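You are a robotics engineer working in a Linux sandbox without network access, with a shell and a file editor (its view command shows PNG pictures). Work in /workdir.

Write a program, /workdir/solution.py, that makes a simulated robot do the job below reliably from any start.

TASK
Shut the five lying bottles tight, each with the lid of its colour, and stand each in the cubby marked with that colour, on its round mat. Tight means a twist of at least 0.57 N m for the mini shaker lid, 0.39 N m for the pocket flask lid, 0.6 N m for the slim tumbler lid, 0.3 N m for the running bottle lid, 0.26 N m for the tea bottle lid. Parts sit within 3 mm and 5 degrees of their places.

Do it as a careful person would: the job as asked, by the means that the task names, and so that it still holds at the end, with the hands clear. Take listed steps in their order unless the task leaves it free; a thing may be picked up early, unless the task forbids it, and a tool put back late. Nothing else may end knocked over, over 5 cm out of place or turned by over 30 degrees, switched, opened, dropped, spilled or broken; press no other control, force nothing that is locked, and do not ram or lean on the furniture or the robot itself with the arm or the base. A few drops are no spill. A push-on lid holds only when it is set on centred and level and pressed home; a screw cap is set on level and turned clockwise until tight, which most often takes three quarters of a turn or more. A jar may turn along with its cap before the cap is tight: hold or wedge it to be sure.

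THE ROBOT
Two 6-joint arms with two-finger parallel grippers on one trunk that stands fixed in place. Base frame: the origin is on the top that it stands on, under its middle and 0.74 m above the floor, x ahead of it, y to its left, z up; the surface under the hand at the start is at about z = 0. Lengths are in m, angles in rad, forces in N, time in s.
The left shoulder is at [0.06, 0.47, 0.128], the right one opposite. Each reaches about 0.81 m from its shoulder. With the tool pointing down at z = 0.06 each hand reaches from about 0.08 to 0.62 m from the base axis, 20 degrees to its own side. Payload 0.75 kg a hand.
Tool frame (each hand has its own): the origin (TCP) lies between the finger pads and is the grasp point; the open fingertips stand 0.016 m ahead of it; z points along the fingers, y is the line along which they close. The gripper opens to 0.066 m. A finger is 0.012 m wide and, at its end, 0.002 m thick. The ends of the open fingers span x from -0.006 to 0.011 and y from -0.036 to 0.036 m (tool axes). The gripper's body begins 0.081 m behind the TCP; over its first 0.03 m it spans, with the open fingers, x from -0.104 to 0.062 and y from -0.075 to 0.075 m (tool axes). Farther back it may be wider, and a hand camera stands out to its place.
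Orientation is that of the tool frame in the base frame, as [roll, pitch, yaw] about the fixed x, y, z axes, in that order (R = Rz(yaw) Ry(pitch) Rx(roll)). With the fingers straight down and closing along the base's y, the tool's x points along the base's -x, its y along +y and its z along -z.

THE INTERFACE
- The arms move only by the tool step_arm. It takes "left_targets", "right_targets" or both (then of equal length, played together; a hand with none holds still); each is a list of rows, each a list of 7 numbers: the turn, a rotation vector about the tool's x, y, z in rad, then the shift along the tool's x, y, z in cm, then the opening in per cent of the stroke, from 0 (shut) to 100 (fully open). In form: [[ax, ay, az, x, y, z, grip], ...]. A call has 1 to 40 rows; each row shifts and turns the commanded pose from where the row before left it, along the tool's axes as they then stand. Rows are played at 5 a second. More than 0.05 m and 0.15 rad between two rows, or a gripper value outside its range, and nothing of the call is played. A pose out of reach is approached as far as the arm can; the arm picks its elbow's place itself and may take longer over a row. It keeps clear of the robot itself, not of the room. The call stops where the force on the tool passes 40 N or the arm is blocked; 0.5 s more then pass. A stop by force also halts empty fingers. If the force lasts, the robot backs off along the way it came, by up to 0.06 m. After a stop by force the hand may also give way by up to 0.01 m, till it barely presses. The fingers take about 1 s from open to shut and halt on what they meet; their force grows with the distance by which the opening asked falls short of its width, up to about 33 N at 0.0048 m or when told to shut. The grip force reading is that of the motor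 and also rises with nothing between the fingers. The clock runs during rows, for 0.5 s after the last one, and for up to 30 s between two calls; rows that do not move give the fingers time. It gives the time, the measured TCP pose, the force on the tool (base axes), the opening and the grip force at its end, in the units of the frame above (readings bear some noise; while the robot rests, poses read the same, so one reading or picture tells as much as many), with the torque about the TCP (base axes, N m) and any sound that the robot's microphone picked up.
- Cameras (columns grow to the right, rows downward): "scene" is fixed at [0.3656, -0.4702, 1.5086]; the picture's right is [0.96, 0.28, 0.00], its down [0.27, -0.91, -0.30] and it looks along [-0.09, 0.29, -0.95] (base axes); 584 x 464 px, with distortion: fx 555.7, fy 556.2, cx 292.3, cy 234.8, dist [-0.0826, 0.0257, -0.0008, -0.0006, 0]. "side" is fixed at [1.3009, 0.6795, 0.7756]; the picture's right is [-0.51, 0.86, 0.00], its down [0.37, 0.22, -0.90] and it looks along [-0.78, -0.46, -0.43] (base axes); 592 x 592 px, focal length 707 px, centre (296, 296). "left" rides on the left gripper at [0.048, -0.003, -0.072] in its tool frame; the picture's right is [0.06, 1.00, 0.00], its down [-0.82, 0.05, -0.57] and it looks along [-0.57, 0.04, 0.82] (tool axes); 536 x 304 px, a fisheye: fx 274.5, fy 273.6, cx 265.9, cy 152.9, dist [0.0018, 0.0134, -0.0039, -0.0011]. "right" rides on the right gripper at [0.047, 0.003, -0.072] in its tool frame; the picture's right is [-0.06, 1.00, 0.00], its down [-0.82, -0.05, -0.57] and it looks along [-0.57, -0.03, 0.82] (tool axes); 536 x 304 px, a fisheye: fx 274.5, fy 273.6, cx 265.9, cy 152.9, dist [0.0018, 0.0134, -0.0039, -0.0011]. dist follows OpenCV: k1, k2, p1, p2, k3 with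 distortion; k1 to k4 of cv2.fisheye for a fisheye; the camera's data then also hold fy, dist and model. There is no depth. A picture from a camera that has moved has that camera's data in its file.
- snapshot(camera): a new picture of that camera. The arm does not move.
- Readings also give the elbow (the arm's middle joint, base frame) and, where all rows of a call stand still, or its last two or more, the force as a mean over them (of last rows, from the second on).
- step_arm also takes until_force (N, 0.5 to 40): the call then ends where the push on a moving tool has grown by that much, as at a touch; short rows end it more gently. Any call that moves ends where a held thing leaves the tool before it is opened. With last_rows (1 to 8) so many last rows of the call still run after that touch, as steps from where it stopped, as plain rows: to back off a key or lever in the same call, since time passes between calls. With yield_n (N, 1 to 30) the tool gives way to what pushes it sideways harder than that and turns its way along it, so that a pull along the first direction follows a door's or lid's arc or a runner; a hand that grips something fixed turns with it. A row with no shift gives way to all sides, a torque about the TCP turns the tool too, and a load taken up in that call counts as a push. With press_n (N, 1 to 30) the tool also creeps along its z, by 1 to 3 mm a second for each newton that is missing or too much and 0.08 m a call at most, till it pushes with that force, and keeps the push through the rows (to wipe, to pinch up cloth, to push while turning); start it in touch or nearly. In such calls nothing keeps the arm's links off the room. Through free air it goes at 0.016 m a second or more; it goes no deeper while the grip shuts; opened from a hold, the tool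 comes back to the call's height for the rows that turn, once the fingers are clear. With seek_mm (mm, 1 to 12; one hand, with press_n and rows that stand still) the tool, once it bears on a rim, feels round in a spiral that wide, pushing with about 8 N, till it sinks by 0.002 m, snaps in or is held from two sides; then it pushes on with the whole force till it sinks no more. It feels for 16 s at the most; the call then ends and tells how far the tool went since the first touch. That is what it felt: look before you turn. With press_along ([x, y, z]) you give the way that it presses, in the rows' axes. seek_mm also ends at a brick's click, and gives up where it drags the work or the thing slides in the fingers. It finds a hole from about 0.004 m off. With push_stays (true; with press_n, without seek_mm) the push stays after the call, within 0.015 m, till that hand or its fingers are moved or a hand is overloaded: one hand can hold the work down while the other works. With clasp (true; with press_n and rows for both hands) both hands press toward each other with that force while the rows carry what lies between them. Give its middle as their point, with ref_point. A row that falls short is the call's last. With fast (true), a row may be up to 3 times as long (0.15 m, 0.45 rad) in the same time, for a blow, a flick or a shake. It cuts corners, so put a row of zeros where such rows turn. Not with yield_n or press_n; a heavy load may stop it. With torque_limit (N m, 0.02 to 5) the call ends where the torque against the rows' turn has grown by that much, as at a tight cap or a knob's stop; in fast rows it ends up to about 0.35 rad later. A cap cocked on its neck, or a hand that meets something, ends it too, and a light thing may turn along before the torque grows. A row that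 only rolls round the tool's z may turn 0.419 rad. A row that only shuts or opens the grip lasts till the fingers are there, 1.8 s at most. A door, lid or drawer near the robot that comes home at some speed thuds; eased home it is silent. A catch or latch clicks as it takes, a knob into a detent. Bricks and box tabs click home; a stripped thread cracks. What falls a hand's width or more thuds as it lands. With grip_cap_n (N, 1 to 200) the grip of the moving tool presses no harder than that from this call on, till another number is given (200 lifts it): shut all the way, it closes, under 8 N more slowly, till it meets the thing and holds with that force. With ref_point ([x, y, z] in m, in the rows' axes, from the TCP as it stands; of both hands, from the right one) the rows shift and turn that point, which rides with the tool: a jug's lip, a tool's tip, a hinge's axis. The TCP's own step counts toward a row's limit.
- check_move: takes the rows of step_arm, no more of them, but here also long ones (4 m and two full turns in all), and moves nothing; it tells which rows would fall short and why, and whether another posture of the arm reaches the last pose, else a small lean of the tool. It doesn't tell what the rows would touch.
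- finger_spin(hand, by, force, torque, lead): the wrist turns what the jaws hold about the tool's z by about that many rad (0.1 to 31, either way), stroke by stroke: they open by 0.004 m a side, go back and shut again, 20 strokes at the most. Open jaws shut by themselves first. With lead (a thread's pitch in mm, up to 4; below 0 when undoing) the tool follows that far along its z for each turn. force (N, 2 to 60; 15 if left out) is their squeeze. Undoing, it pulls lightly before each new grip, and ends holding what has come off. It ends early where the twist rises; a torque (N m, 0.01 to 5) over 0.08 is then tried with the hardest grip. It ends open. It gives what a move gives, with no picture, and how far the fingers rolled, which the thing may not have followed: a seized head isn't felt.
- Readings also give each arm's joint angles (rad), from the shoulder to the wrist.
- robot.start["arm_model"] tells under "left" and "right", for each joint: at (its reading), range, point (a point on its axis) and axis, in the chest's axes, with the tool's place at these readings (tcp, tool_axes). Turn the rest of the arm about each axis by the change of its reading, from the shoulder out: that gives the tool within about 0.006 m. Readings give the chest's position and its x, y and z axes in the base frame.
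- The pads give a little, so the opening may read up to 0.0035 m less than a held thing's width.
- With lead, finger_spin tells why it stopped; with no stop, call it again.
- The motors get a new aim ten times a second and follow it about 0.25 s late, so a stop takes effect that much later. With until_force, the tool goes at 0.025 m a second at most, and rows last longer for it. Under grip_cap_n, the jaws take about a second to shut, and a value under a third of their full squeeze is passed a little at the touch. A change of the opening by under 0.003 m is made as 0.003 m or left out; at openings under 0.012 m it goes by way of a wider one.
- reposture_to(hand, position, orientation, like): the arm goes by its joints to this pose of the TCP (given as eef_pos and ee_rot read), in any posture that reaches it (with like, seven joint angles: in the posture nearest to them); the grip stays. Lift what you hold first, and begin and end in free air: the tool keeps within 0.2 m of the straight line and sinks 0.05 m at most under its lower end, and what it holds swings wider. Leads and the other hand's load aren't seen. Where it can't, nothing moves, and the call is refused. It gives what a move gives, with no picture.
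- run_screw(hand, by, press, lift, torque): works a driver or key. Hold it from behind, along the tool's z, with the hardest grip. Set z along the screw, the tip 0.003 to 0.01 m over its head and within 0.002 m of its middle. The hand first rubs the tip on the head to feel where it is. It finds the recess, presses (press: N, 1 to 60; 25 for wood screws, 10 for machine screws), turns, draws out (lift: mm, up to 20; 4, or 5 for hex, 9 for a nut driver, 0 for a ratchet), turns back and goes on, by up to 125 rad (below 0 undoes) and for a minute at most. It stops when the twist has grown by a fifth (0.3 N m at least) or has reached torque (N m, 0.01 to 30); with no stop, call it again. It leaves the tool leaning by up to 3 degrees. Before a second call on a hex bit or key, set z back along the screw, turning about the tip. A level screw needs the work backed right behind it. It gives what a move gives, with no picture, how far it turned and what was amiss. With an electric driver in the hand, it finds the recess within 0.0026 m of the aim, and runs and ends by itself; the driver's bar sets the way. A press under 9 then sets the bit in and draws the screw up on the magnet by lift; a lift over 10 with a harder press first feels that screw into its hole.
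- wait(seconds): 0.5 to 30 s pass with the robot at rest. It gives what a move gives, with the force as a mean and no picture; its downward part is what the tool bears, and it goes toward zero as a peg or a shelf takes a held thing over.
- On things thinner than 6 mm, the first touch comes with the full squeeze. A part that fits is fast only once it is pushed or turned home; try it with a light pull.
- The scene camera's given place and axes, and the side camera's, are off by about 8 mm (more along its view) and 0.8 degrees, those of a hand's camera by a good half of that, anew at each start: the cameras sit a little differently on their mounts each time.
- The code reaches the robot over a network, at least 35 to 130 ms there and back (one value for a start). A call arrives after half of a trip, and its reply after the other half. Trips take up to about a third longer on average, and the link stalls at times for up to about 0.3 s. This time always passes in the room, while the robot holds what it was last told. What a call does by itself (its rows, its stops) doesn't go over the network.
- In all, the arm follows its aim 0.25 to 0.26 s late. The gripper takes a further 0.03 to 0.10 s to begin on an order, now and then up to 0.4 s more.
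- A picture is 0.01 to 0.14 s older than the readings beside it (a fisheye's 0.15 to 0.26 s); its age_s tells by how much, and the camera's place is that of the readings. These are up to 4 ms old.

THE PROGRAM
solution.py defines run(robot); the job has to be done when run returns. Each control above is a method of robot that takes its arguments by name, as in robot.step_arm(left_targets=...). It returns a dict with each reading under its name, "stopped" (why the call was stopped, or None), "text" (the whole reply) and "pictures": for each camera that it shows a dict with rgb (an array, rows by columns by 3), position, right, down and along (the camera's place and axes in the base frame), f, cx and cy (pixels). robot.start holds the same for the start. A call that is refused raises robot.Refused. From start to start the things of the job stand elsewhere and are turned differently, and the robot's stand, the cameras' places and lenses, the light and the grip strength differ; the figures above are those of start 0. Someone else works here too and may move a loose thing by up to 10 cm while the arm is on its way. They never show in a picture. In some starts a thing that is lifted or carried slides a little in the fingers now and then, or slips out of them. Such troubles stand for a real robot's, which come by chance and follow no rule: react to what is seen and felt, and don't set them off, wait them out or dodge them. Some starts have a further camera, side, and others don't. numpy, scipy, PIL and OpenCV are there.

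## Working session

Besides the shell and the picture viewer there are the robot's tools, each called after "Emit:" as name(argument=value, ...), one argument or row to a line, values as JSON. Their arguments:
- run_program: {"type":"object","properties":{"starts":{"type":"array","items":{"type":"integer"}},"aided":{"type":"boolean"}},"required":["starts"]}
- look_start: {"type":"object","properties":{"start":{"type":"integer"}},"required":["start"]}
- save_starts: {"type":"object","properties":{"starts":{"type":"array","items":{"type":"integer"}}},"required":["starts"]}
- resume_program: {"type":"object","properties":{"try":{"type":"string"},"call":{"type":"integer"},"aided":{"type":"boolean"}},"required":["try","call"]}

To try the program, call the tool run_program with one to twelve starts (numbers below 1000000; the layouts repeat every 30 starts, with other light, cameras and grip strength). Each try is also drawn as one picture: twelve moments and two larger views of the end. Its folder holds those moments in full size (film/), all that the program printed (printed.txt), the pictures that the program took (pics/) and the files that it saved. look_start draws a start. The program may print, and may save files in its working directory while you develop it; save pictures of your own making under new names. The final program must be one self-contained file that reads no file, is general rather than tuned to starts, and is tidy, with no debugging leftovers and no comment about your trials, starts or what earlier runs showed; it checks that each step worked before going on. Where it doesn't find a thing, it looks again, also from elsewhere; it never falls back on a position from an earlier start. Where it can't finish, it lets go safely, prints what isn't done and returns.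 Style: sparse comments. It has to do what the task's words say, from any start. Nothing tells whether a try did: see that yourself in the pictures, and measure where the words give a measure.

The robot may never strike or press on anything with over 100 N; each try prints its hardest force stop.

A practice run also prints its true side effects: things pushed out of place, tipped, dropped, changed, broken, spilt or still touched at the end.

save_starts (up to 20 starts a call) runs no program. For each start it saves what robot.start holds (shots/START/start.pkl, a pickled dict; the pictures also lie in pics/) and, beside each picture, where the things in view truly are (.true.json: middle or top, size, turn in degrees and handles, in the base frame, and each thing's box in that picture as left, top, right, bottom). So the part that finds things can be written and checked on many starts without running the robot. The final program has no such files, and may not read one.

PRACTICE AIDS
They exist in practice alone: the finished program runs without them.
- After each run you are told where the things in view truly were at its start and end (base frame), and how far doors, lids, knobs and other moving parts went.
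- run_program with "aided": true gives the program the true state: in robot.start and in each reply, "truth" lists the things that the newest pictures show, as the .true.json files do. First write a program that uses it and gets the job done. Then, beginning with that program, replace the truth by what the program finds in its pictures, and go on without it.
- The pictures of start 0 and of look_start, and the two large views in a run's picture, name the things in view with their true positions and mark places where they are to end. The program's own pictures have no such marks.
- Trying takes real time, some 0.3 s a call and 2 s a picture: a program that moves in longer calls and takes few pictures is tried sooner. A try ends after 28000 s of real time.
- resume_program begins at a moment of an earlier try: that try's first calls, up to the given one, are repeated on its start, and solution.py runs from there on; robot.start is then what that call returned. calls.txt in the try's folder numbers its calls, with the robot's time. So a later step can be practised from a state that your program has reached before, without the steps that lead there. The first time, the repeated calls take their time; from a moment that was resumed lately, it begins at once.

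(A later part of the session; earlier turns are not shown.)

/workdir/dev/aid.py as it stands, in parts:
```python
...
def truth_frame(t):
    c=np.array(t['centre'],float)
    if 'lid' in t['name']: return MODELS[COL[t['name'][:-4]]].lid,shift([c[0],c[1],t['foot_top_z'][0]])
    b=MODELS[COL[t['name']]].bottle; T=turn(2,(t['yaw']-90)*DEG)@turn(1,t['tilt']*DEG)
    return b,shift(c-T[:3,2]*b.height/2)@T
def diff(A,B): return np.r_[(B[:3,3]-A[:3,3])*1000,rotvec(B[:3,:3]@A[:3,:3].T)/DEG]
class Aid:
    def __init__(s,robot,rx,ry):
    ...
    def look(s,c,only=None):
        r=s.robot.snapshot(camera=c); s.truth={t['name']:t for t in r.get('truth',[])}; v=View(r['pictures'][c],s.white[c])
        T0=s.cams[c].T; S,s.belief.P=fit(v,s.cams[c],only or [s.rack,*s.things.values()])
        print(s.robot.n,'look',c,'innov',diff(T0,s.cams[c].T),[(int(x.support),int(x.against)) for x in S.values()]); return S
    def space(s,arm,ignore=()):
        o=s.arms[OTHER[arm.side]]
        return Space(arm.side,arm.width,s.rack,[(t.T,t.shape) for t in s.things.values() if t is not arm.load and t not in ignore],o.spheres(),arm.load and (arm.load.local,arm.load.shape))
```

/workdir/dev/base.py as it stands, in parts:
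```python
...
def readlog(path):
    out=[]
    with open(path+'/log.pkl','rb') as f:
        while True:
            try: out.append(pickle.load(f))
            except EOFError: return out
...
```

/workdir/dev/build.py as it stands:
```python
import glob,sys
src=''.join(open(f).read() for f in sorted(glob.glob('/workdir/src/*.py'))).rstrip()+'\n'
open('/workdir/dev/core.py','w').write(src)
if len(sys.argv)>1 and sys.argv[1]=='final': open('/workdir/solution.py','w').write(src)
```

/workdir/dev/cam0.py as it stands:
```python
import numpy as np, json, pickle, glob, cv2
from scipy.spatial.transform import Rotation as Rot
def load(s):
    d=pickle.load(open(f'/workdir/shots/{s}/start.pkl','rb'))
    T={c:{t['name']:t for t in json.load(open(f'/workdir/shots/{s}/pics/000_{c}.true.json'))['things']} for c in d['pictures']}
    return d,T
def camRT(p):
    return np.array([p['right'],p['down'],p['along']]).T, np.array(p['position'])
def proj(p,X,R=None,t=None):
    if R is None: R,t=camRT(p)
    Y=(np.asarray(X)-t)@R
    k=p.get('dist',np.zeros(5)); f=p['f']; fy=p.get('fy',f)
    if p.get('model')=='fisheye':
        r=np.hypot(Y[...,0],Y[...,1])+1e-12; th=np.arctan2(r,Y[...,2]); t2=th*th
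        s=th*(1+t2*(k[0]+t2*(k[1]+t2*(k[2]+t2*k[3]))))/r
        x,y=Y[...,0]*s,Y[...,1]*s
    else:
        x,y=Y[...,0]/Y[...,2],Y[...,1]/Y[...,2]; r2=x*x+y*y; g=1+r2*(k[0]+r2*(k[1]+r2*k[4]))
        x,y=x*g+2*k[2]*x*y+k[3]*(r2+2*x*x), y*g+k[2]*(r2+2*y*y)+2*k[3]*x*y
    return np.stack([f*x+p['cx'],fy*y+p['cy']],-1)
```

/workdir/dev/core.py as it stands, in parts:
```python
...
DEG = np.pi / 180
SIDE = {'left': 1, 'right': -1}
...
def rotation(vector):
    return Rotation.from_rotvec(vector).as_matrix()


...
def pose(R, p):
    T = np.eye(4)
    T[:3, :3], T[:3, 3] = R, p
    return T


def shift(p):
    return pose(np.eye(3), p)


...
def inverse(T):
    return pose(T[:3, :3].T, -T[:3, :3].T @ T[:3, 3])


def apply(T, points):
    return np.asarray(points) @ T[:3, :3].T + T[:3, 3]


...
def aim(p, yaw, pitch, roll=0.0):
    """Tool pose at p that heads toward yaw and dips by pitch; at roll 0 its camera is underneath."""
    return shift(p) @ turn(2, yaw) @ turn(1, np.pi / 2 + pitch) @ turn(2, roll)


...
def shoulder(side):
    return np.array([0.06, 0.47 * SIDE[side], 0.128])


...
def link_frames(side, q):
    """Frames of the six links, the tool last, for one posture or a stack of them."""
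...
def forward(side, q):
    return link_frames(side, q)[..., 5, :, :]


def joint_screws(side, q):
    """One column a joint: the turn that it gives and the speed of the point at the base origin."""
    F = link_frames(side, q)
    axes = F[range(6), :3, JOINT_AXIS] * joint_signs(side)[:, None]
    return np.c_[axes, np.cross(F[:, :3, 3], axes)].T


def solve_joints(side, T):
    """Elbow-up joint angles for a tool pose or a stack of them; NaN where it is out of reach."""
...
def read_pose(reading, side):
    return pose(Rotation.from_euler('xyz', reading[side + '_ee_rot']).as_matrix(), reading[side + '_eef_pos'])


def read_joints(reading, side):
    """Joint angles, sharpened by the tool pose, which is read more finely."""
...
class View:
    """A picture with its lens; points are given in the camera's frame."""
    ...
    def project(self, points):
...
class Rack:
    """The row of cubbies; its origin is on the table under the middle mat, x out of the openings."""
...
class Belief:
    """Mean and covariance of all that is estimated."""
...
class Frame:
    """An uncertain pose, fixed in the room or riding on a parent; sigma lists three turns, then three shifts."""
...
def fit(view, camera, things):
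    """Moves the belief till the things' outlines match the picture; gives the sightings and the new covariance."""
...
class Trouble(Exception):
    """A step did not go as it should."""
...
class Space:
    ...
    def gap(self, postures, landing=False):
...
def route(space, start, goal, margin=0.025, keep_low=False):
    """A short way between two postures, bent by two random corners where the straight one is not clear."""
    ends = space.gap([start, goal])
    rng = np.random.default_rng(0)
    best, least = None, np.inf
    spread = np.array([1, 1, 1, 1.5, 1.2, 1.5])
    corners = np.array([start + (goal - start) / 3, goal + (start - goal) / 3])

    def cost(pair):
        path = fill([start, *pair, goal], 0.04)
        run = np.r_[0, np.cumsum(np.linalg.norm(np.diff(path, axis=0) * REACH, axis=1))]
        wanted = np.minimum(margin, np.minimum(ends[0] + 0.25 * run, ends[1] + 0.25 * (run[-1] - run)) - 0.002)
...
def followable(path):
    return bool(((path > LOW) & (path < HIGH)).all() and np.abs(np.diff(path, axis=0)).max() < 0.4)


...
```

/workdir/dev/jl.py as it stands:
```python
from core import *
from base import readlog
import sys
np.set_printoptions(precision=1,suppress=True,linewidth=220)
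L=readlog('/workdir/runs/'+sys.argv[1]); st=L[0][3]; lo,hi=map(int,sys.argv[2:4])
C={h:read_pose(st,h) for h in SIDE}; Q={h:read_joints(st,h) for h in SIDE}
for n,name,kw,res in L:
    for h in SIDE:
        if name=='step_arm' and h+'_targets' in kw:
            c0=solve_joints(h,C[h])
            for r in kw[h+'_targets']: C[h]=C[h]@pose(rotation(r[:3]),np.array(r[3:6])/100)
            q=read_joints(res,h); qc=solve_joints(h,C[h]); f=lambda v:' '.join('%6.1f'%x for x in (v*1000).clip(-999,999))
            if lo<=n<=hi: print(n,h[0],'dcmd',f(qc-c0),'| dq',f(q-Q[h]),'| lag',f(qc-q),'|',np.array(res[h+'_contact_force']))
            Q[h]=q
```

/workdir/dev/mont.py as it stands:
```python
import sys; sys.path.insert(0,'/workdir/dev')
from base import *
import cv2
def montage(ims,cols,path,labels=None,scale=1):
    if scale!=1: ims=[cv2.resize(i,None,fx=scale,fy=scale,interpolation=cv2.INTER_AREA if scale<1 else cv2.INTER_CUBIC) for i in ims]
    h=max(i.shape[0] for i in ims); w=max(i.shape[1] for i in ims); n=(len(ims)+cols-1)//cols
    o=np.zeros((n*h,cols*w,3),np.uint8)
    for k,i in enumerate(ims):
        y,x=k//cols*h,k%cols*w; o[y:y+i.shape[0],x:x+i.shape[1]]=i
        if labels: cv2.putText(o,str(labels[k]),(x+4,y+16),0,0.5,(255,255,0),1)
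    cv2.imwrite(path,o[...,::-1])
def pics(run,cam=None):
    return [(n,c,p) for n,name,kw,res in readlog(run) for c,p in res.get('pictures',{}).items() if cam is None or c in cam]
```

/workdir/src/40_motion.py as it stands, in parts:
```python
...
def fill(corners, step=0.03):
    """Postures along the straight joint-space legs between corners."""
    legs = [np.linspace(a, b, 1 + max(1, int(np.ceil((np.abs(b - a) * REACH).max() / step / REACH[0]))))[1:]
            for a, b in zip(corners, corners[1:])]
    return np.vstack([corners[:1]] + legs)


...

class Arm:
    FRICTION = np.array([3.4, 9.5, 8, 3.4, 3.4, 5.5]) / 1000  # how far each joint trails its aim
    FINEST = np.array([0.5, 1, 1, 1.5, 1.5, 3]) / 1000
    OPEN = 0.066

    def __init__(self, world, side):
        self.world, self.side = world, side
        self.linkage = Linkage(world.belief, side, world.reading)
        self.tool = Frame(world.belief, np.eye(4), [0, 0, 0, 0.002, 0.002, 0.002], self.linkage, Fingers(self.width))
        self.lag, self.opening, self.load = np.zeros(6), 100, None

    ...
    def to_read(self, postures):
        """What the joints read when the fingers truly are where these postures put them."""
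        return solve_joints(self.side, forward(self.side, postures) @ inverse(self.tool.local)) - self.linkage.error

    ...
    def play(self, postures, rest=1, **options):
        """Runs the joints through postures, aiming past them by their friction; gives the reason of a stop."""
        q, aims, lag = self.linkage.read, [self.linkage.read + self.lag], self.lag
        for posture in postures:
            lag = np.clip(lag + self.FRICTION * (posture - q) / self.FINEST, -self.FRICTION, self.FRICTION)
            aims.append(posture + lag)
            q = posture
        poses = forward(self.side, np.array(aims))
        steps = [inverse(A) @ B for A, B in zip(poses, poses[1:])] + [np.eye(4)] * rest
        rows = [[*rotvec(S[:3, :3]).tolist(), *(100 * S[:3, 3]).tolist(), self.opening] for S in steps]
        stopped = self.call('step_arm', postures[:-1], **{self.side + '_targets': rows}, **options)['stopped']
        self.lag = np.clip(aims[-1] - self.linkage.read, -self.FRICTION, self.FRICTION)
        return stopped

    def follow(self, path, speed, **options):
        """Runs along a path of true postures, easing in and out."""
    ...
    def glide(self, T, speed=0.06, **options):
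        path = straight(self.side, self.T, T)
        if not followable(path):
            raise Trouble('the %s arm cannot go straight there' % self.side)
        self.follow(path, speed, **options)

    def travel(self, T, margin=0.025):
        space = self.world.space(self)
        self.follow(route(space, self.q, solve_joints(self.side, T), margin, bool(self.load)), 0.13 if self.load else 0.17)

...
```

```bash
cd /workdir/dev; cat > ff.py <<'EOF'
from core import *
from base import readlog
import sys
np.set_printoptions(precision=2,suppress=True,linewidth=220)
def grav(h,q):
    F=link_frames(h,q); S=joint_screws(h,q)
    c=[(1,.8,apply(F[1],[.02,0,.2])),(2,.32,apply(F[2],[0,0,.1])),(3,.41,apply(F[3],[0,0,.25])),(4,.12,apply(F[4],[0,0,.05])),(5,.8,apply(F[5],[-.01,0,-.1]))]
    return np.array([sum(-9.81*w*(S[3:,j]+np.cross(S[:3,j],p))[2] for i,w,p in c if i>=j) for j in range(6)])
for run in sys.argv[1:]:
  L=readlog('/workdir/runs/'+run); st=L[0][3]
  for h in SIDE:
    C=read_pose(st,h); Q=read_joints(st,h); D=[]; seg=0
    for n,name,kw,res in L:
        if name in('finger_spin','reposture_to') and kw['hand']==h: C=read_pose(res,h); seg+=1
        if name=='step_arm' and h+'_targets' in kw:
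            P=[C]
            for r in kw[h+'_targets']: P.append(P[-1]@pose(rotation(r[:3]),np.array(r[3:6])/100))
            C=P[-1]; q=read_joints(res,h); qs=solve_joints(h,np.array(P)); qc=qs[-1]
            if res['stopped'] or 'press_n' in kw: C=read_pose(res,h); seg+=1; Q=q; continue
            if np.isnan(qs).any() or np.abs(qc-q).max()>.08: Q=q; continue
            pl=np.zeros(6)
            for d in np.diff(qs,axis=0): pl=np.clip(pl+d/.02,-1,1)
            ok=(np.abs(pl)>.99)&(np.abs(q-Q)>.008)
            D.append((np.where(ok,pl,0),grav(h,q),(qc-q)*1000,seg)); Q=q
    if len(D)<10: continue
    s,g,y,seg=map(np.array,zip(*D))
    for j in range(6):
        m=s[:,j]!=0
        if m.sum()<6: continue
        A=np.c_[s[m,j],g[m,j],np.eye(seg.max()+1)[seg[m]]]; k=np.linalg.lstsq(A,y[m,j],rcond=1e-6)[0]
        A2=np.c_[s[m,j],s[m,j]*np.abs(g[m,j]),A[:,1:]]; k2=np.linalg.lstsq(A2,y[m,j],rcond=1e-6)[0]
        print(run,h,j+1,'n',m.sum(),'band,sag',k[:2],'res %.1f'%np.std(y[m,j]-A@k),'| b0,b1,sag',k2[:3],'res %.1f'%np.std(y[m,j]-A2@k2),'g %.1f..%.1f'%(g[m,j].min(),g[m,j].max()))
EOF
python3 ff.py 005_start6 006_start0 007_start0; python3 - <<'EOF'
from core import *
from base import readlog
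L=readlog('/workdir/runs/007_start0')
for n,name,kw,res in L[108:113]: print(name,res['left_joint angles'],res['left_eef_pos'])
EOF
```

```text
005_start6 left 1 n 10 band,sag [2.96 0.  ] res 2.4 | b0,b1,sag [2.96 0.   0.  ] res 2.4 g 0.0..0.0
005_start6 left 2 n 12 band,sag [10.94 -3.99] res 4.3 | b0,b1,sag [ 1.03  1.64 -4.24] res 3.9 g 4.1..8.2
005_start6 left 3 n 13 band,sag [  6.35 -10.57] res 6.9 | b0,b1,sag [ 13.13  -1.79 -10.03] res 6.9 g 3.2..4.1
005_start6 left 4 n 11 band,sag [  3.66 -10.72] res 4.5 | b0,b1,sag [ 1.59 10.   -9.23] res 4.1 g -0.6..0.0
005_start6 left 5 n 12 band,sag [ 2.22 -1.88] res 2.8 | b0,b1,sag [-0.69 44.05 28.84] res 2.3 g -0.4..0.1
005_start6 left 6 n 17 band,sag [   5.14 -166.51] res 4.0 | b0,b1,sag [   2.18 3389.55   96.41] res 3.6 g -0.0..0.0
005_start6 right 1 n 11 band,sag [4.28 0.  ] res 2.1 | b0,b1,sag [4.28 0.   0.  ] res 2.1 g 0.0..0.0
005_start6 right 2 n 12 band,sag [ 7.8  -2.51] res 2.7 | b0,b1,sag [-1.05  1.47 -2.75] res 2.2 g 4.1..8.2
005_start6 right 3 n 13 band,sag [ 6.4  -1.97] res 6.6 | b0,b1,sag [-34.43  10.77  -5.67] res 6.1 g 3.2..4.1
005_start6 right 4 n 11 band,sag [  1.77 -11.79] res 3.3 | b0,b1,sag [  1.01   3.59 -11.26] res 3.2 g -0.6..0.0
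005_start6 right 5 n 11 band,sag [4.33 5.08] res 4.4 | b0,b1,sag [ 0.45 57.28 44.47] res 3.7 g -0.4..0.1
005_start6 right 6 n 18 band,sag [    5.7  -1181.97] res 2.7 | b0,b1,sag [   3.81 3439.26 -232.45] res 2.5 g -0.0..0.0
006_start0 left 2 n 9 band,sag [12.92 -4.65] res 5.9 | b0,b1,sag [ 2.04  1.44 -4.59] res 5.3 g 3.8..10.1
006_start0 left 3 n 11 band,sag [6.93 0.28] res 8.1 | b0,b1,sag [-32.73   9.35   7.97] res 8.0 g 3.9..4.6
006_start0 right 2 n 7 band,sag [16.75 -4.94] res 9.2 | b0,b1,sag [16.75 -2.47 -2.47] res 9.2 g 6.2..10.3
006_start0 right 3 n 13 band,sag [ 7.98 32.9 ] res 19.3 | b0,b1,sag [ 66.68 -15.19  17.72] res 19.3 g 3.9..4.6
007_start0 left 2 n 10 band,sag [12.15 -8.02] res 2.4 | b0,b1,sag [-13.16   3.22 -10.13] res 2.4 g 7.7..8.0
007_start0 left 3 n 13 band,sag [ 6.89 86.38] res 5.2 | b0,b1,sag [-177.17   45.43   93.3 ] res 5.1 g 4.0..4.1
step_arm [0.833, 0.426, 0.0, 1.161, -0.01, 1.576, 0.045] [0.3809, 0.1209, 0.1724]
step_arm [0.833, 0.426, 0.0, 1.159, -0.01, 1.576, 0.045] [0.3809, 0.1209, 0.1725]
wait [0.833, 0.426, 0.0, 1.159, -0.01, 1.576, 0.045] [0.381, 0.1208, 0.1727]
wait [0.833, 0.426, 0.0, 1.159, -0.01, 1.576, 0.045] [0.3811, 0.1208, 0.1728]
wait [0.833, 0.426, 0.0, 1.159, -0.01, 1.576, 0.045] [0.3812, 0.1208, 0.1728]
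```

```bash
cd /workdir/dev; python3 jl.py 006_start0 88 96 | cut -c1-200; python3 - <<'EOF'
from core import *
from mont import *
L=readlog('/workdir/runs/006_start0'); ims=[]
for n,name,kw,res in L:
    if 'clock' in res: last=res
    if n and 'side' in res.get('pictures',{}):
        print(last['left_joint angles'],last['right_joint angles'])
        im=(255*(res['pictures']['side']['rgb']/255.)**.55).astype(np.uint8); ims.append(im[100:480])
montage([ims[0][:,250:],ims[1][:,30:372]],2,'/workdir/pics/m.png',scale=2)
EOF
```

```text
88 r dcmd    0.4   -7.2   12.7   10.9  -21.7  -12.2 | dq    0.9    0.1    7.8    9.6  -19.3   -4.8 | lag    2.2  -33.7   49.5    6.3  -35.3   -8.7 | [ -9.3 -13.1  -4.7]
89 r dcmd   -2.3   26.8  -20.7    2.0   -3.5   -5.2 | dq   -0.3   29.6  -35.5    6.2    5.4   -7.7 | lag    0.2  -36.6   64.3    2.1  -44.2   -6.3 | [-10.5 -13.   -3.9]
90 r dcmd   -0.3   -8.7   15.5   -7.0   -5.9    9.3 | dq   -0.1    0.6   12.2   -0.8   -6.2   -1.3 | lag    0.1  -45.9   67.5   -4.1  -43.9    4.3 | [6.8 9.3 2.9]
91 r dcmd    0.7   -3.6  -14.5   -3.5   -4.7    4.4 | dq    0.4   -0.3  -10.8   -8.7   -3.0    8.4 | lag    0.4  -49.2   63.9    1.1  -45.6    0.2 | [-0.8 -0.5 -1. ]
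92 r dcmd   -1.6   30.8  -12.2    6.3    8.0  -12.2 | dq   -0.6    7.5   -1.2    3.7    2.5   -5.6 | lag   -0.6  -25.9   52.9    3.6  -40.1   -6.4 | [-3.5 -5.   0.6]
93 r dcmd    2.1   13.5  -13.4    1.1   -0.6    3.4 | dq    0.2   -0.4  -26.4   -2.5    7.0    0.6 | lag    1.3  -12.0   65.9    7.3  -47.7   -3.6 | [-15.7 -22.4  -2.9]
95 r dcmd   -2.5 -288.1   59.3    5.3  -27.1   -0.1 | dq   -0.0    0.3  -12.4    4.9    5.8   -0.8 | lag   -1.1 -300.5  137.6    7.6  -80.6   -2.9 | [6.5 7.3 2.1]
[0.977, 0.84, 0.0, 0.459, -0.058, 0.88, 0.045] [0.853, -0.003, 0.0, 1.061, -0.002, 2.103, 0.85]
[-0.108, -0.222, 0.0, 1.588, -0.019, 1.761, -0.075] [0.944, 0.916, 0.0, 0.358, 0.033, 0.922, -0.009]
```

View /workdir/pics/m.png

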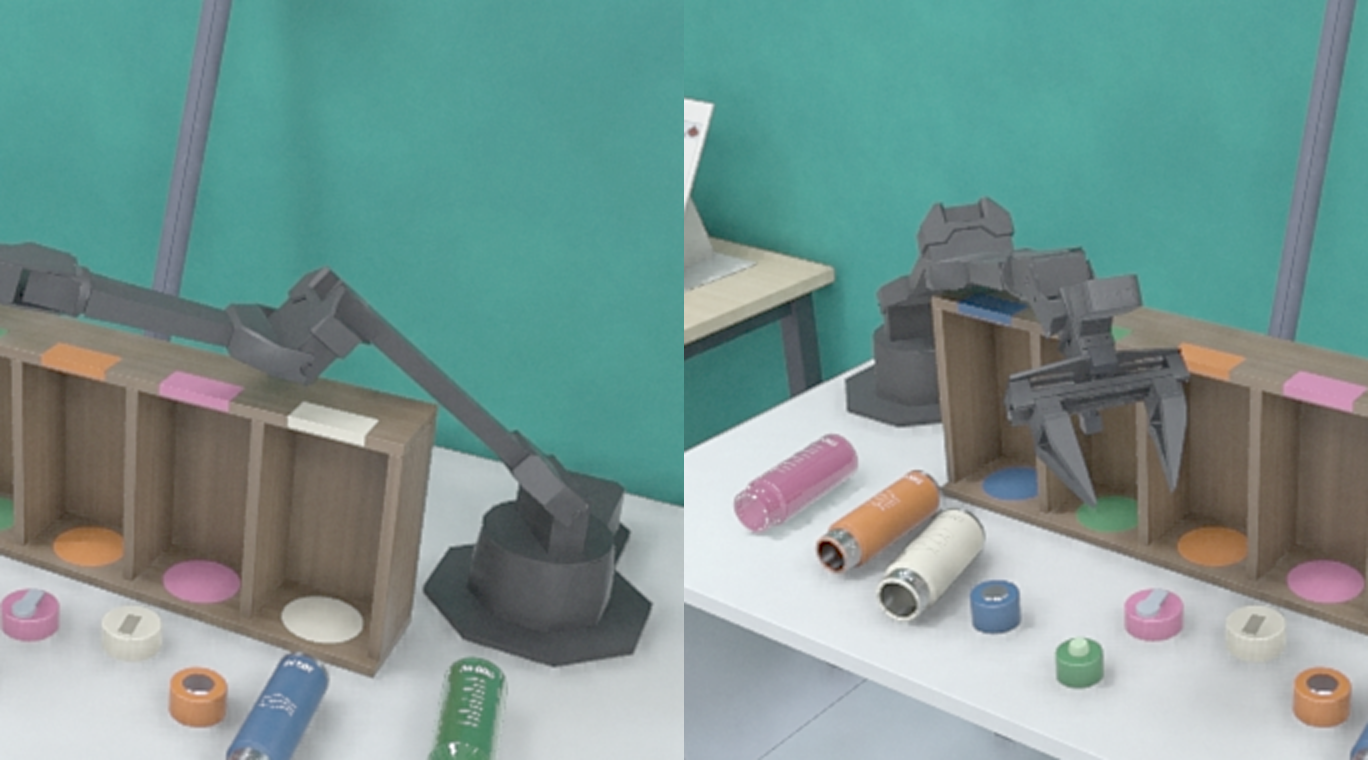

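```bash
cd /workdir; python3 - <<'EOF'
import re
p='src/40_motion.py'; s=open(p).read()
old=s[s.index("class Arm:"):s.index("    def __init__(self, world, side):")]
new='''def yielding(side, q):
    """How far each joint trails its aim through friction, and how far it droops under the arm's weight."""
    weight = np.linalg.norm(link_frames(side, q)[[2, 4, 5], :2, 3] - shoulder(side)[:2], axis=1) @ [7.2, 9.3, 4]
    return np.array([4, 0.5 + 1.35 * weight, 5.5, 3, 2, 4.5]) / 1000, np.array([0, 3.8 * weight, 0, 0, 0, 0]) / 1000


class Arm:
    FINEST = np.array([0.7, 1.2, 1.5, 2, 2, 3]) / 1000

'''
s=s.replace(old,new)
s=s.replace("self.lag, self.opening, self.load = np.zeros(6), 100, None","self.flank, self.opening, self.load = np.zeros(6), 100, None")
old=s[s.index("        q, aims, lag = self.linkage.read"):s.index("        poses = forward(self.side, np.array(aims))")]
new='''        q, flank, aims = self.linkage.read, self.flank, []
        for posture in [q, *postures]:
            flank = np.clip(flank + (posture - q) / self.FINEST, -1, 1)
            friction, droop = yielding(self.side, posture)
            aims.append(posture + flank * friction - droop)
            q = posture
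'''
s=s.replace(old,new)
s=s.replace("        self.lag = np.clip(aims[-1] - self.linkage.read, -self.FRICTION, self.FRICTION)\n","        self.flank = np.clip((aims[-1] + droop - self.linkage.read) / friction, -1, 1)\n")
open(p,'w').write(s)
EOF
python3 dev/build.py
cat > solution.py <<'EOF'
import sys; sys.path.insert(0,'/workdir/dev')
from aid import *
def run(robot):
    w=Aid(robot,.214,0)
    for h in SIDE:
        a=w.arms[h]; s=SIDE[h]
        for T in (aim([.40,.35*s,.25],0,105*DEG),aim([.38,.15*s,.25],-30*s*DEG,90*DEG),aim([.4,.1*s,.2],-160*s*DEG,40*DEG,np.pi)):
            a.travel(T); print('err',diff(T,a.T)); w.look(h)
            for k in range(4): a.glide(T); print('  err',diff(T,a.T)[:3])
        for hd in (55,47,63):
            q=np.array([hd*DEG,35*DEG,40*DEG,0,.7,0]); a.travel(forward(h,q),.01)
            q1=q+np.array([0,22,-5,0,-10,0])*DEG
            st=a.play(list(a.to_read(np.linspace(q,q1,38))),1,until_force=35)
            print(h,hd,'elev',round(90-11.23-a.q[1]/DEG,2),a.q/DEG,a.force,st)
            for k in range(3):
                try: a.follow(fill([a.q,q]),.05); break
                except Trouble as e: print(e)
        a.travel(aim([.35,.5*s,.3],0,90*DEG))
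    print(w.rack.T[:3,3])
EOF
```

```text
(no output)
```

Emit:
run_program(
  starts=[0],
  aided=true,
)

```text
start 0: the program crashed; ended at 16 s after 12 calls; force stops 0; side effects: none; picture: runs/008_start0/film.png
truly, at the start (base frame, m): mini shaker middle [0.358, -0.395, 0.028], turned 95.0 degrees; pocket flask middle [0.397, 0.337, 0.024], turned 95.0 degrees; slim tumbler middle [0.408, -0.161, 0.027], turned 103.0 degrees; running bottle middle [0.332, 0.479, 0.027], turned 101.0 degrees; tea bottle middle [0.372, -0.262, 0.026], turned 93.0 degrees; mini shaker lid middle [0.35, 0.063, 0.015], turned 98.0 degrees; pocket flask lid middle [0.422, -0.07, 0.016], turned 97.0 degrees; slim tumbler lid middle [0.328, 0.161, 0.014], turned 100.0 degrees; running bottle lid middle [0.451, 0.048, 0.018], turned 98.0 degrees; tea bottle lid middle [0.384, 0.258, 0.014], turned 94.0 degrees
truly, at the end (base frame, m): mini shaker middle [0.358, -0.395, 0.028], turned 95.0 degrees; pocket flask middle [0.397, 0.337, 0.024], turned 95.0 degrees; slim tumbler middle [0.408, -0.161, 0.027], turned 103.0 degrees; running bottle middle [0.332, 0.479, 0.027], turned 101.0 degrees; tea bottle middle [0.372, -0.262, 0.026], turned 93.0 degrees; mini shaker lid middle [0.35, 0.063, 0.015], turned 98.0 degrees; pocket flask lid middle [0.422, -0.07, 0.016], turned 97.0 degrees; slim tumbler lid middle [0.328, 0.161, 0.014], turned 100.0 degrees; running bottle lid middle [0.451, 0.048, 0.018], turned 98.0 degrees; tea bottle lid middle [0.384, 0.258, 0.014], turned 94.0 degrees
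err [ 2.5  -0.45  0.04 -0.03  0.03  0.4 ]
2 look left innov [ 0.3   0.93  0.93 -0.36  0.02 -0.33] [(68, 0), (47, 0), (29, 0), (17, 0), (25, 0), (33, 0), (23, 3)]
  err [2.86 0.01 0.64]
  err [-1.25  0.83 -1.  ]
  err [-1.34  0.53 -1.25]
  err [-1.57 -0.04 -0.3 ]
err [ 2.06  0.96  2.75 -0.05 -0.56  0.16]
8 look left innov [-1.24  0.85  0.93 -0.29  0.12 -0.34] [(20, 3), (0, 0), (24, 0), (9, 0), (9, 0), (30, 2), (0, 0), (5, 0), (25, 0), (12, 0)]
  err [ 0.14 -0.06 -0.01]
  err [-0.05  0.03 -0.13]
  err [-0.97  0.23 -0.43]
  err [ 0.32 -1.02 -0.19]
Traceback (most recent call last):
  File "solution.py", line 8, in run
    a.travel(T); print('err',diff(T,a.T)); w.look(h)
    ~~~~~~~~^^^
  File "/workdir/dev/core.py", line 796, in travel
    self.follow(route(space, self.q, solve_joints(self.side, T), margin, bool(self.load)), 0.13 if self.load else 0.17)
                ~~~~~^^^^^^^^^^^^^^^^^^^^^^^^^^^^^^^^^^^^^^^^^^^^^^^^^^^^^^^^^^^^^^^^^^^^
  File "/workdir/dev/core.py", line 689, in route
    value, short, path = cost(pair)
                         ~~~~^^^^^^
  File "/workdir/dev/core.py", line 676, in cost
    path = fill([start, *pair, goal], 0.04)
  File "/workdir/dev/core.py", line 659, in fill
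    legs = [np.linspace(a, b, 1 + max(1, int(np.ceil((np.abs(b - a) * REACH).max() / step / REACH[0]))))[1:]
                                         ~~~^^^^^^^^^^^^^^^^^^^^^^^^^^^^^^^^^^^^^^^^^^^^^^^^^^^^^^^^^^
ValueError: cannot convert float NaN to integer
```

```bash
cd /workdir; cut -c1-250 runs/008_start0/printed.txt | head -50
```

```text
err [ 2.5  -0.45  0.04 -0.03  0.03  0.4 ]
2 look left innov [ 0.3   0.93  0.93 -0.36  0.02 -0.33] [(68, 0), (47, 0), (29, 0), (17, 0), (25, 0), (33, 0), (23, 3)]
  err [2.86 0.01 0.64]
  err [-1.25  0.83 -1.  ]
  err [-1.34  0.53 -1.25]
  err [-1.57 -0.04 -0.3 ]
err [ 2.06  0.96  2.75 -0.05 -0.56  0.16]
8 look left innov [-1.24  0.85  0.93 -0.29  0.12 -0.34] [(20, 3), (0, 0), (24, 0), (9, 0), (9, 0), (30, 2), (0, 0), (5, 0), (25, 0), (12, 0)]
  err [ 0.14 -0.06 -0.01]
  err [-0.05  0.03 -0.13]
  err [-0.97  0.23 -0.43]
  err [ 0.32 -1.02 -0.19]
Traceback (most recent call last):
  File "solution.py", line 8, in run
    a.travel(T); print('err',diff(T,a.T)); w.look(h)
    ~~~~~~~~^^^
  File "/workdir/dev/core.py", line 796, in travel
    self.follow(route(space, self.q, solve_joints(self.side, T), margin, bool(self.load)), 0.13 if self.load else 0.17)
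                ~~~~~^^^^^^^^^^^^^^^^^^^^^^^^^^^^^^^^^^^^^^^^^^^^^^^^^^^^^^^^^^^^^^^^^^^^
  File "/workdir/dev/core.py", line 689, in route
    value, short, path = cost(pair)
                         ~~~~^^^^^^
  File "/workdir/dev/core.py", line 676, in cost
    path = fill([start, *pair, goal], 0.04)
  File "/workdir/dev/core.py", line 659, in fill
    legs = [np.linspace(a, b, 1 + max(1, int(np.ceil((np.abs(b - a) * REACH).max() / step / REACH[0]))))[1:]
                                         ~~~^^^^^^^^^^^^^^^^^^^^^^^^^^^^^^^^^^^^^^^^^^^^^^^^^^^^^^^^^^
ValueError: cannot convert float NaN to integer
```

```bash
cd /workdir; sed -i 's/aim(\[.4,.1\*s,.2\],-160\*s\*DEG,40\*DEG,np.pi)/aim([.31,.2*s,.16],-160*s*DEG,40*DEG,np.pi)/' solution.py
python3 - <<'EOF'
p='/workdir/src/40_motion.py'; s=open(p).read()
s=s.replace("""    ends = space.gap([start, goal])
""","""    if not followable(np.array([goal, goal])):
        raise Trouble('out of the reach of the %s arm' % space.side)
    ends = space.gap([start, goal])
""")
open(p,'w').write(s)
EOF
python3 dev/build.py; cd dev; python3 -c "
from core import *
print(solve_joints('left',aim([.31,.2,.16],-160*DEG,40*DEG,np.pi)))"
```

```text
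[0.50501226 0.37732762 1.52127698 0.64319753 1.84364007 0.83491081]
```

Emit:
run_program(
  starts=[0],
  aided=true,
)

```text
start 0: the program ran to its end; ended at 150 s after 56 calls; force stops 1, the hardest at 40 N; side effects: none; picture: runs/009_start0/film.png
truly, at the start (base frame, m): mini shaker middle [0.358, -0.395, 0.028], turned 95.0 degrees; pocket flask middle [0.397, 0.337, 0.024], turned 95.0 degrees; slim tumbler middle [0.408, -0.161, 0.027], turned 103.0 degrees; running bottle middle [0.332, 0.479, 0.027], turned 101.0 degrees; tea bottle middle [0.372, -0.262, 0.026], turned 93.0 degrees; mini shaker lid middle [0.35, 0.063, 0.015], turned 98.0 degrees; pocket flask lid middle [0.422, -0.07, 0.016], turned 97.0 degrees; slim tumbler lid middle [0.328, 0.161, 0.014], turned 100.0 degrees; running bottle lid middle [0.451, 0.048, 0.018], turned 98.0 degrees; tea bottle lid middle [0.384, 0.258, 0.014], turned 94.0 degrees
truly, at the end (base frame, m): mini shaker middle [0.358, -0.395, 0.028], turned 95.0 degrees; pocket flask middle [0.397, 0.337, 0.024], turned 95.0 degrees; slim tumbler middle [0.408, -0.161, 0.027], turned 103.0 degrees; running bottle middle [0.332, 0.479, 0.027], turned 101.0 degrees; tea bottle middle [0.372, -0.262, 0.026], turned 93.0 degrees; mini shaker lid middle [0.35, 0.063, 0.015], turned 98.0 degrees; pocket flask lid middle [0.422, -0.07, 0.016], turned 97.0 degrees; slim tumbler lid middle [0.328, 0.161, 0.014], turned 100.0 degrees; running bottle lid middle [0.451, 0.048, 0.018], turned 98.0 degrees; tea bottle lid middle [0.384, 0.258, 0.014], turned 94.0 degrees
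.72]
  err [-0.91 -0.94  0.05]
err [-2.61 -3.9   0.18 -0.1  -0.48 -0.86]
14 look left innov [ 1.83  2.24  0.3   0.01 -0.14  0.34] [(35, 3), (8, 0), (2, 0), (9, 0), (2, 0), (0, 0), (50, 0), (2, 0), (18, 6)]
  err [-0.04  0.22 -0.89]
  err [-0.29  0.29 -0.78]
  err [ 0.87 -0.59 -0.11]
  err [ 0.86 -0.65  0.07]
left 55 elev 30.55 [55.07 48.22 34.76  2.32 35.26 -1.91] [-5.   6.5 -2.3] stopped in row 26 (left hand): the arm was blocked (upper arm on something outside); the commanded pose is now the measured one
left 47 elev 34.35 [46.93 44.42 35.87  1.52 36.24 -1.24] [-4.5  5.1 -0.5] stopped in row 21 (left hand): the arm was blocked (upper arm on something outside); the commanded pose is now the measured one
left 63 elev 25.78 [62.97 52.99 34.46  0.5  33.05 -0.38] [-6.5 16.5 -2.4] stopped in row 36 (left hand): the force on the tool changed by as much as was asked; the commanded pose now lies on the row's line, as far along as the tool got
err [-1.89  4.99 -0.31  0.21 -0.38  0.29]
30 look right innov [ 0.77 -1.91 -1.12 -0.05  0.04 -0.2 ] [(59, 0), (40, 0), (50, 0), (19, 0), (23, 0), (29, 0)]
  err [-1.02 -1.34 -2.01]
  err [ 0.42 -1.1  -0.24]
  err [ 2.7  -0.82 -1.03]
  err [-0.92 -0.73 -0.18]
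err [ 0.37 -4.    2.28 -0.19 -0.13 -0.05]
36 look right innov [-2.27  2.41  1.08 -0.07 -0.07  0.27] [(22, 0), (12, 0), (3, 0), (55, 0), (0, 0), (26, 0), (27, 0), (25, 1), (29, 0), (8, 0), (0, 0)]
  err [0.35 1.98 0.11]
  err [0.43 1.03 0.13]
  err [-0.92 -1.86 -2.11]
  err [0.64 1.03 1.83]
err [-0.36  0.85 -0.63 -0.34 -0.13  0.21]
42 look right innov [-0.09 -1.01 -0.75  0.19  0.02 -0.13] [(33, 2), (14, 0), (41, 0), (52, 0), (24, 0), (14, 0), (20, 0), (0, 1)]
  err [-0.24 -0.06 -0.02]
  err [0.54 0.06 0.8 ]
  err [ 1.26  0.34 -0.31]
  err [ 1.1  -0.16 -0.6 ]
right 55 elev 26.72 [55.18 52.05 33.78 -0.12 32.8  -0.06] [-6.8 -8.2 -1.9] stopped in row 32 (right hand): the force on the tool changed by as much as was asked; the commanded pose now lies on the row's line, as far along as the tool got
right 47 elev 26.57 [46.89 52.2  33.34  0.38 32.29  0.05] [6.8 6.5 3.4] stopped in row 34 (right hand): the force on the tool passed its limit at 40 N (the readings are from after the stop); the commanded pose is now the measured one
right 63 elev 26.75 [63.06 52.02 34.59 -0.75 32.3   0.33] [-1.6 -3.3 -0.8] stopped in row 33 (right hand): the force on the tool changed by as much as was asked; the commanded pose now lies on the row's line, as far along as the tool got
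[0.21 0.   0.  ]
```

```bash
cd /workdir/dev; cat > t8.py <<'EOF'
from aid import *
from cam0 import load
from mont import montage
d,T=load(0); ims=[]
for c in ('scene','side'):
    B=Belief(); v=View(d['pictures'][c]); cam=Frame(B,v.stated,[.6*DEG]*3+[.008]*3)
    things=[Frame(B,truth_frame(t)[1],[0,0,.01,.0005,.0005,0],shape=truth_frame(t)[0]) for t in T[c].values()]
    S,B.P=fit(v,cam,things); rack=Frame(B,shift([.214,0,0]),[0,0,.01,.02,.02,0],shape=Rack(['blue','green','orange','pink','cream']))
    S,B.P=fit(v,cam,things+[rack]); print(c,rack.T[:3,3]*1000,S[rack].support,S[rack].against)
    im=cv2.resize(v.rgb,None,fx=1.5,fy=1.5)
    for p in S[rack].pixels: cv2.circle(im,tuple((p*1.5).astype(int).tolist()),1,(255,0,0),-1)
    for h in SIDE:
        for z in (0,.128):
            p=v.project(apply(inverse(cam.T),shoulder(h)*[1,1,0]+Z*z)); cv2.circle(im,tuple((p*1.5).astype(int).tolist()),3,(255,255,0),-1)
    ims.append(im)
montage(ims,2,'/workdir/pics/m.png')
EOF
python3 t8.py
```

```text
scene [214.36  50.34   0.  ] 182.58275 1.8042693
side [213.93  50.26   0.  ] 337.0273 2.6180735
```

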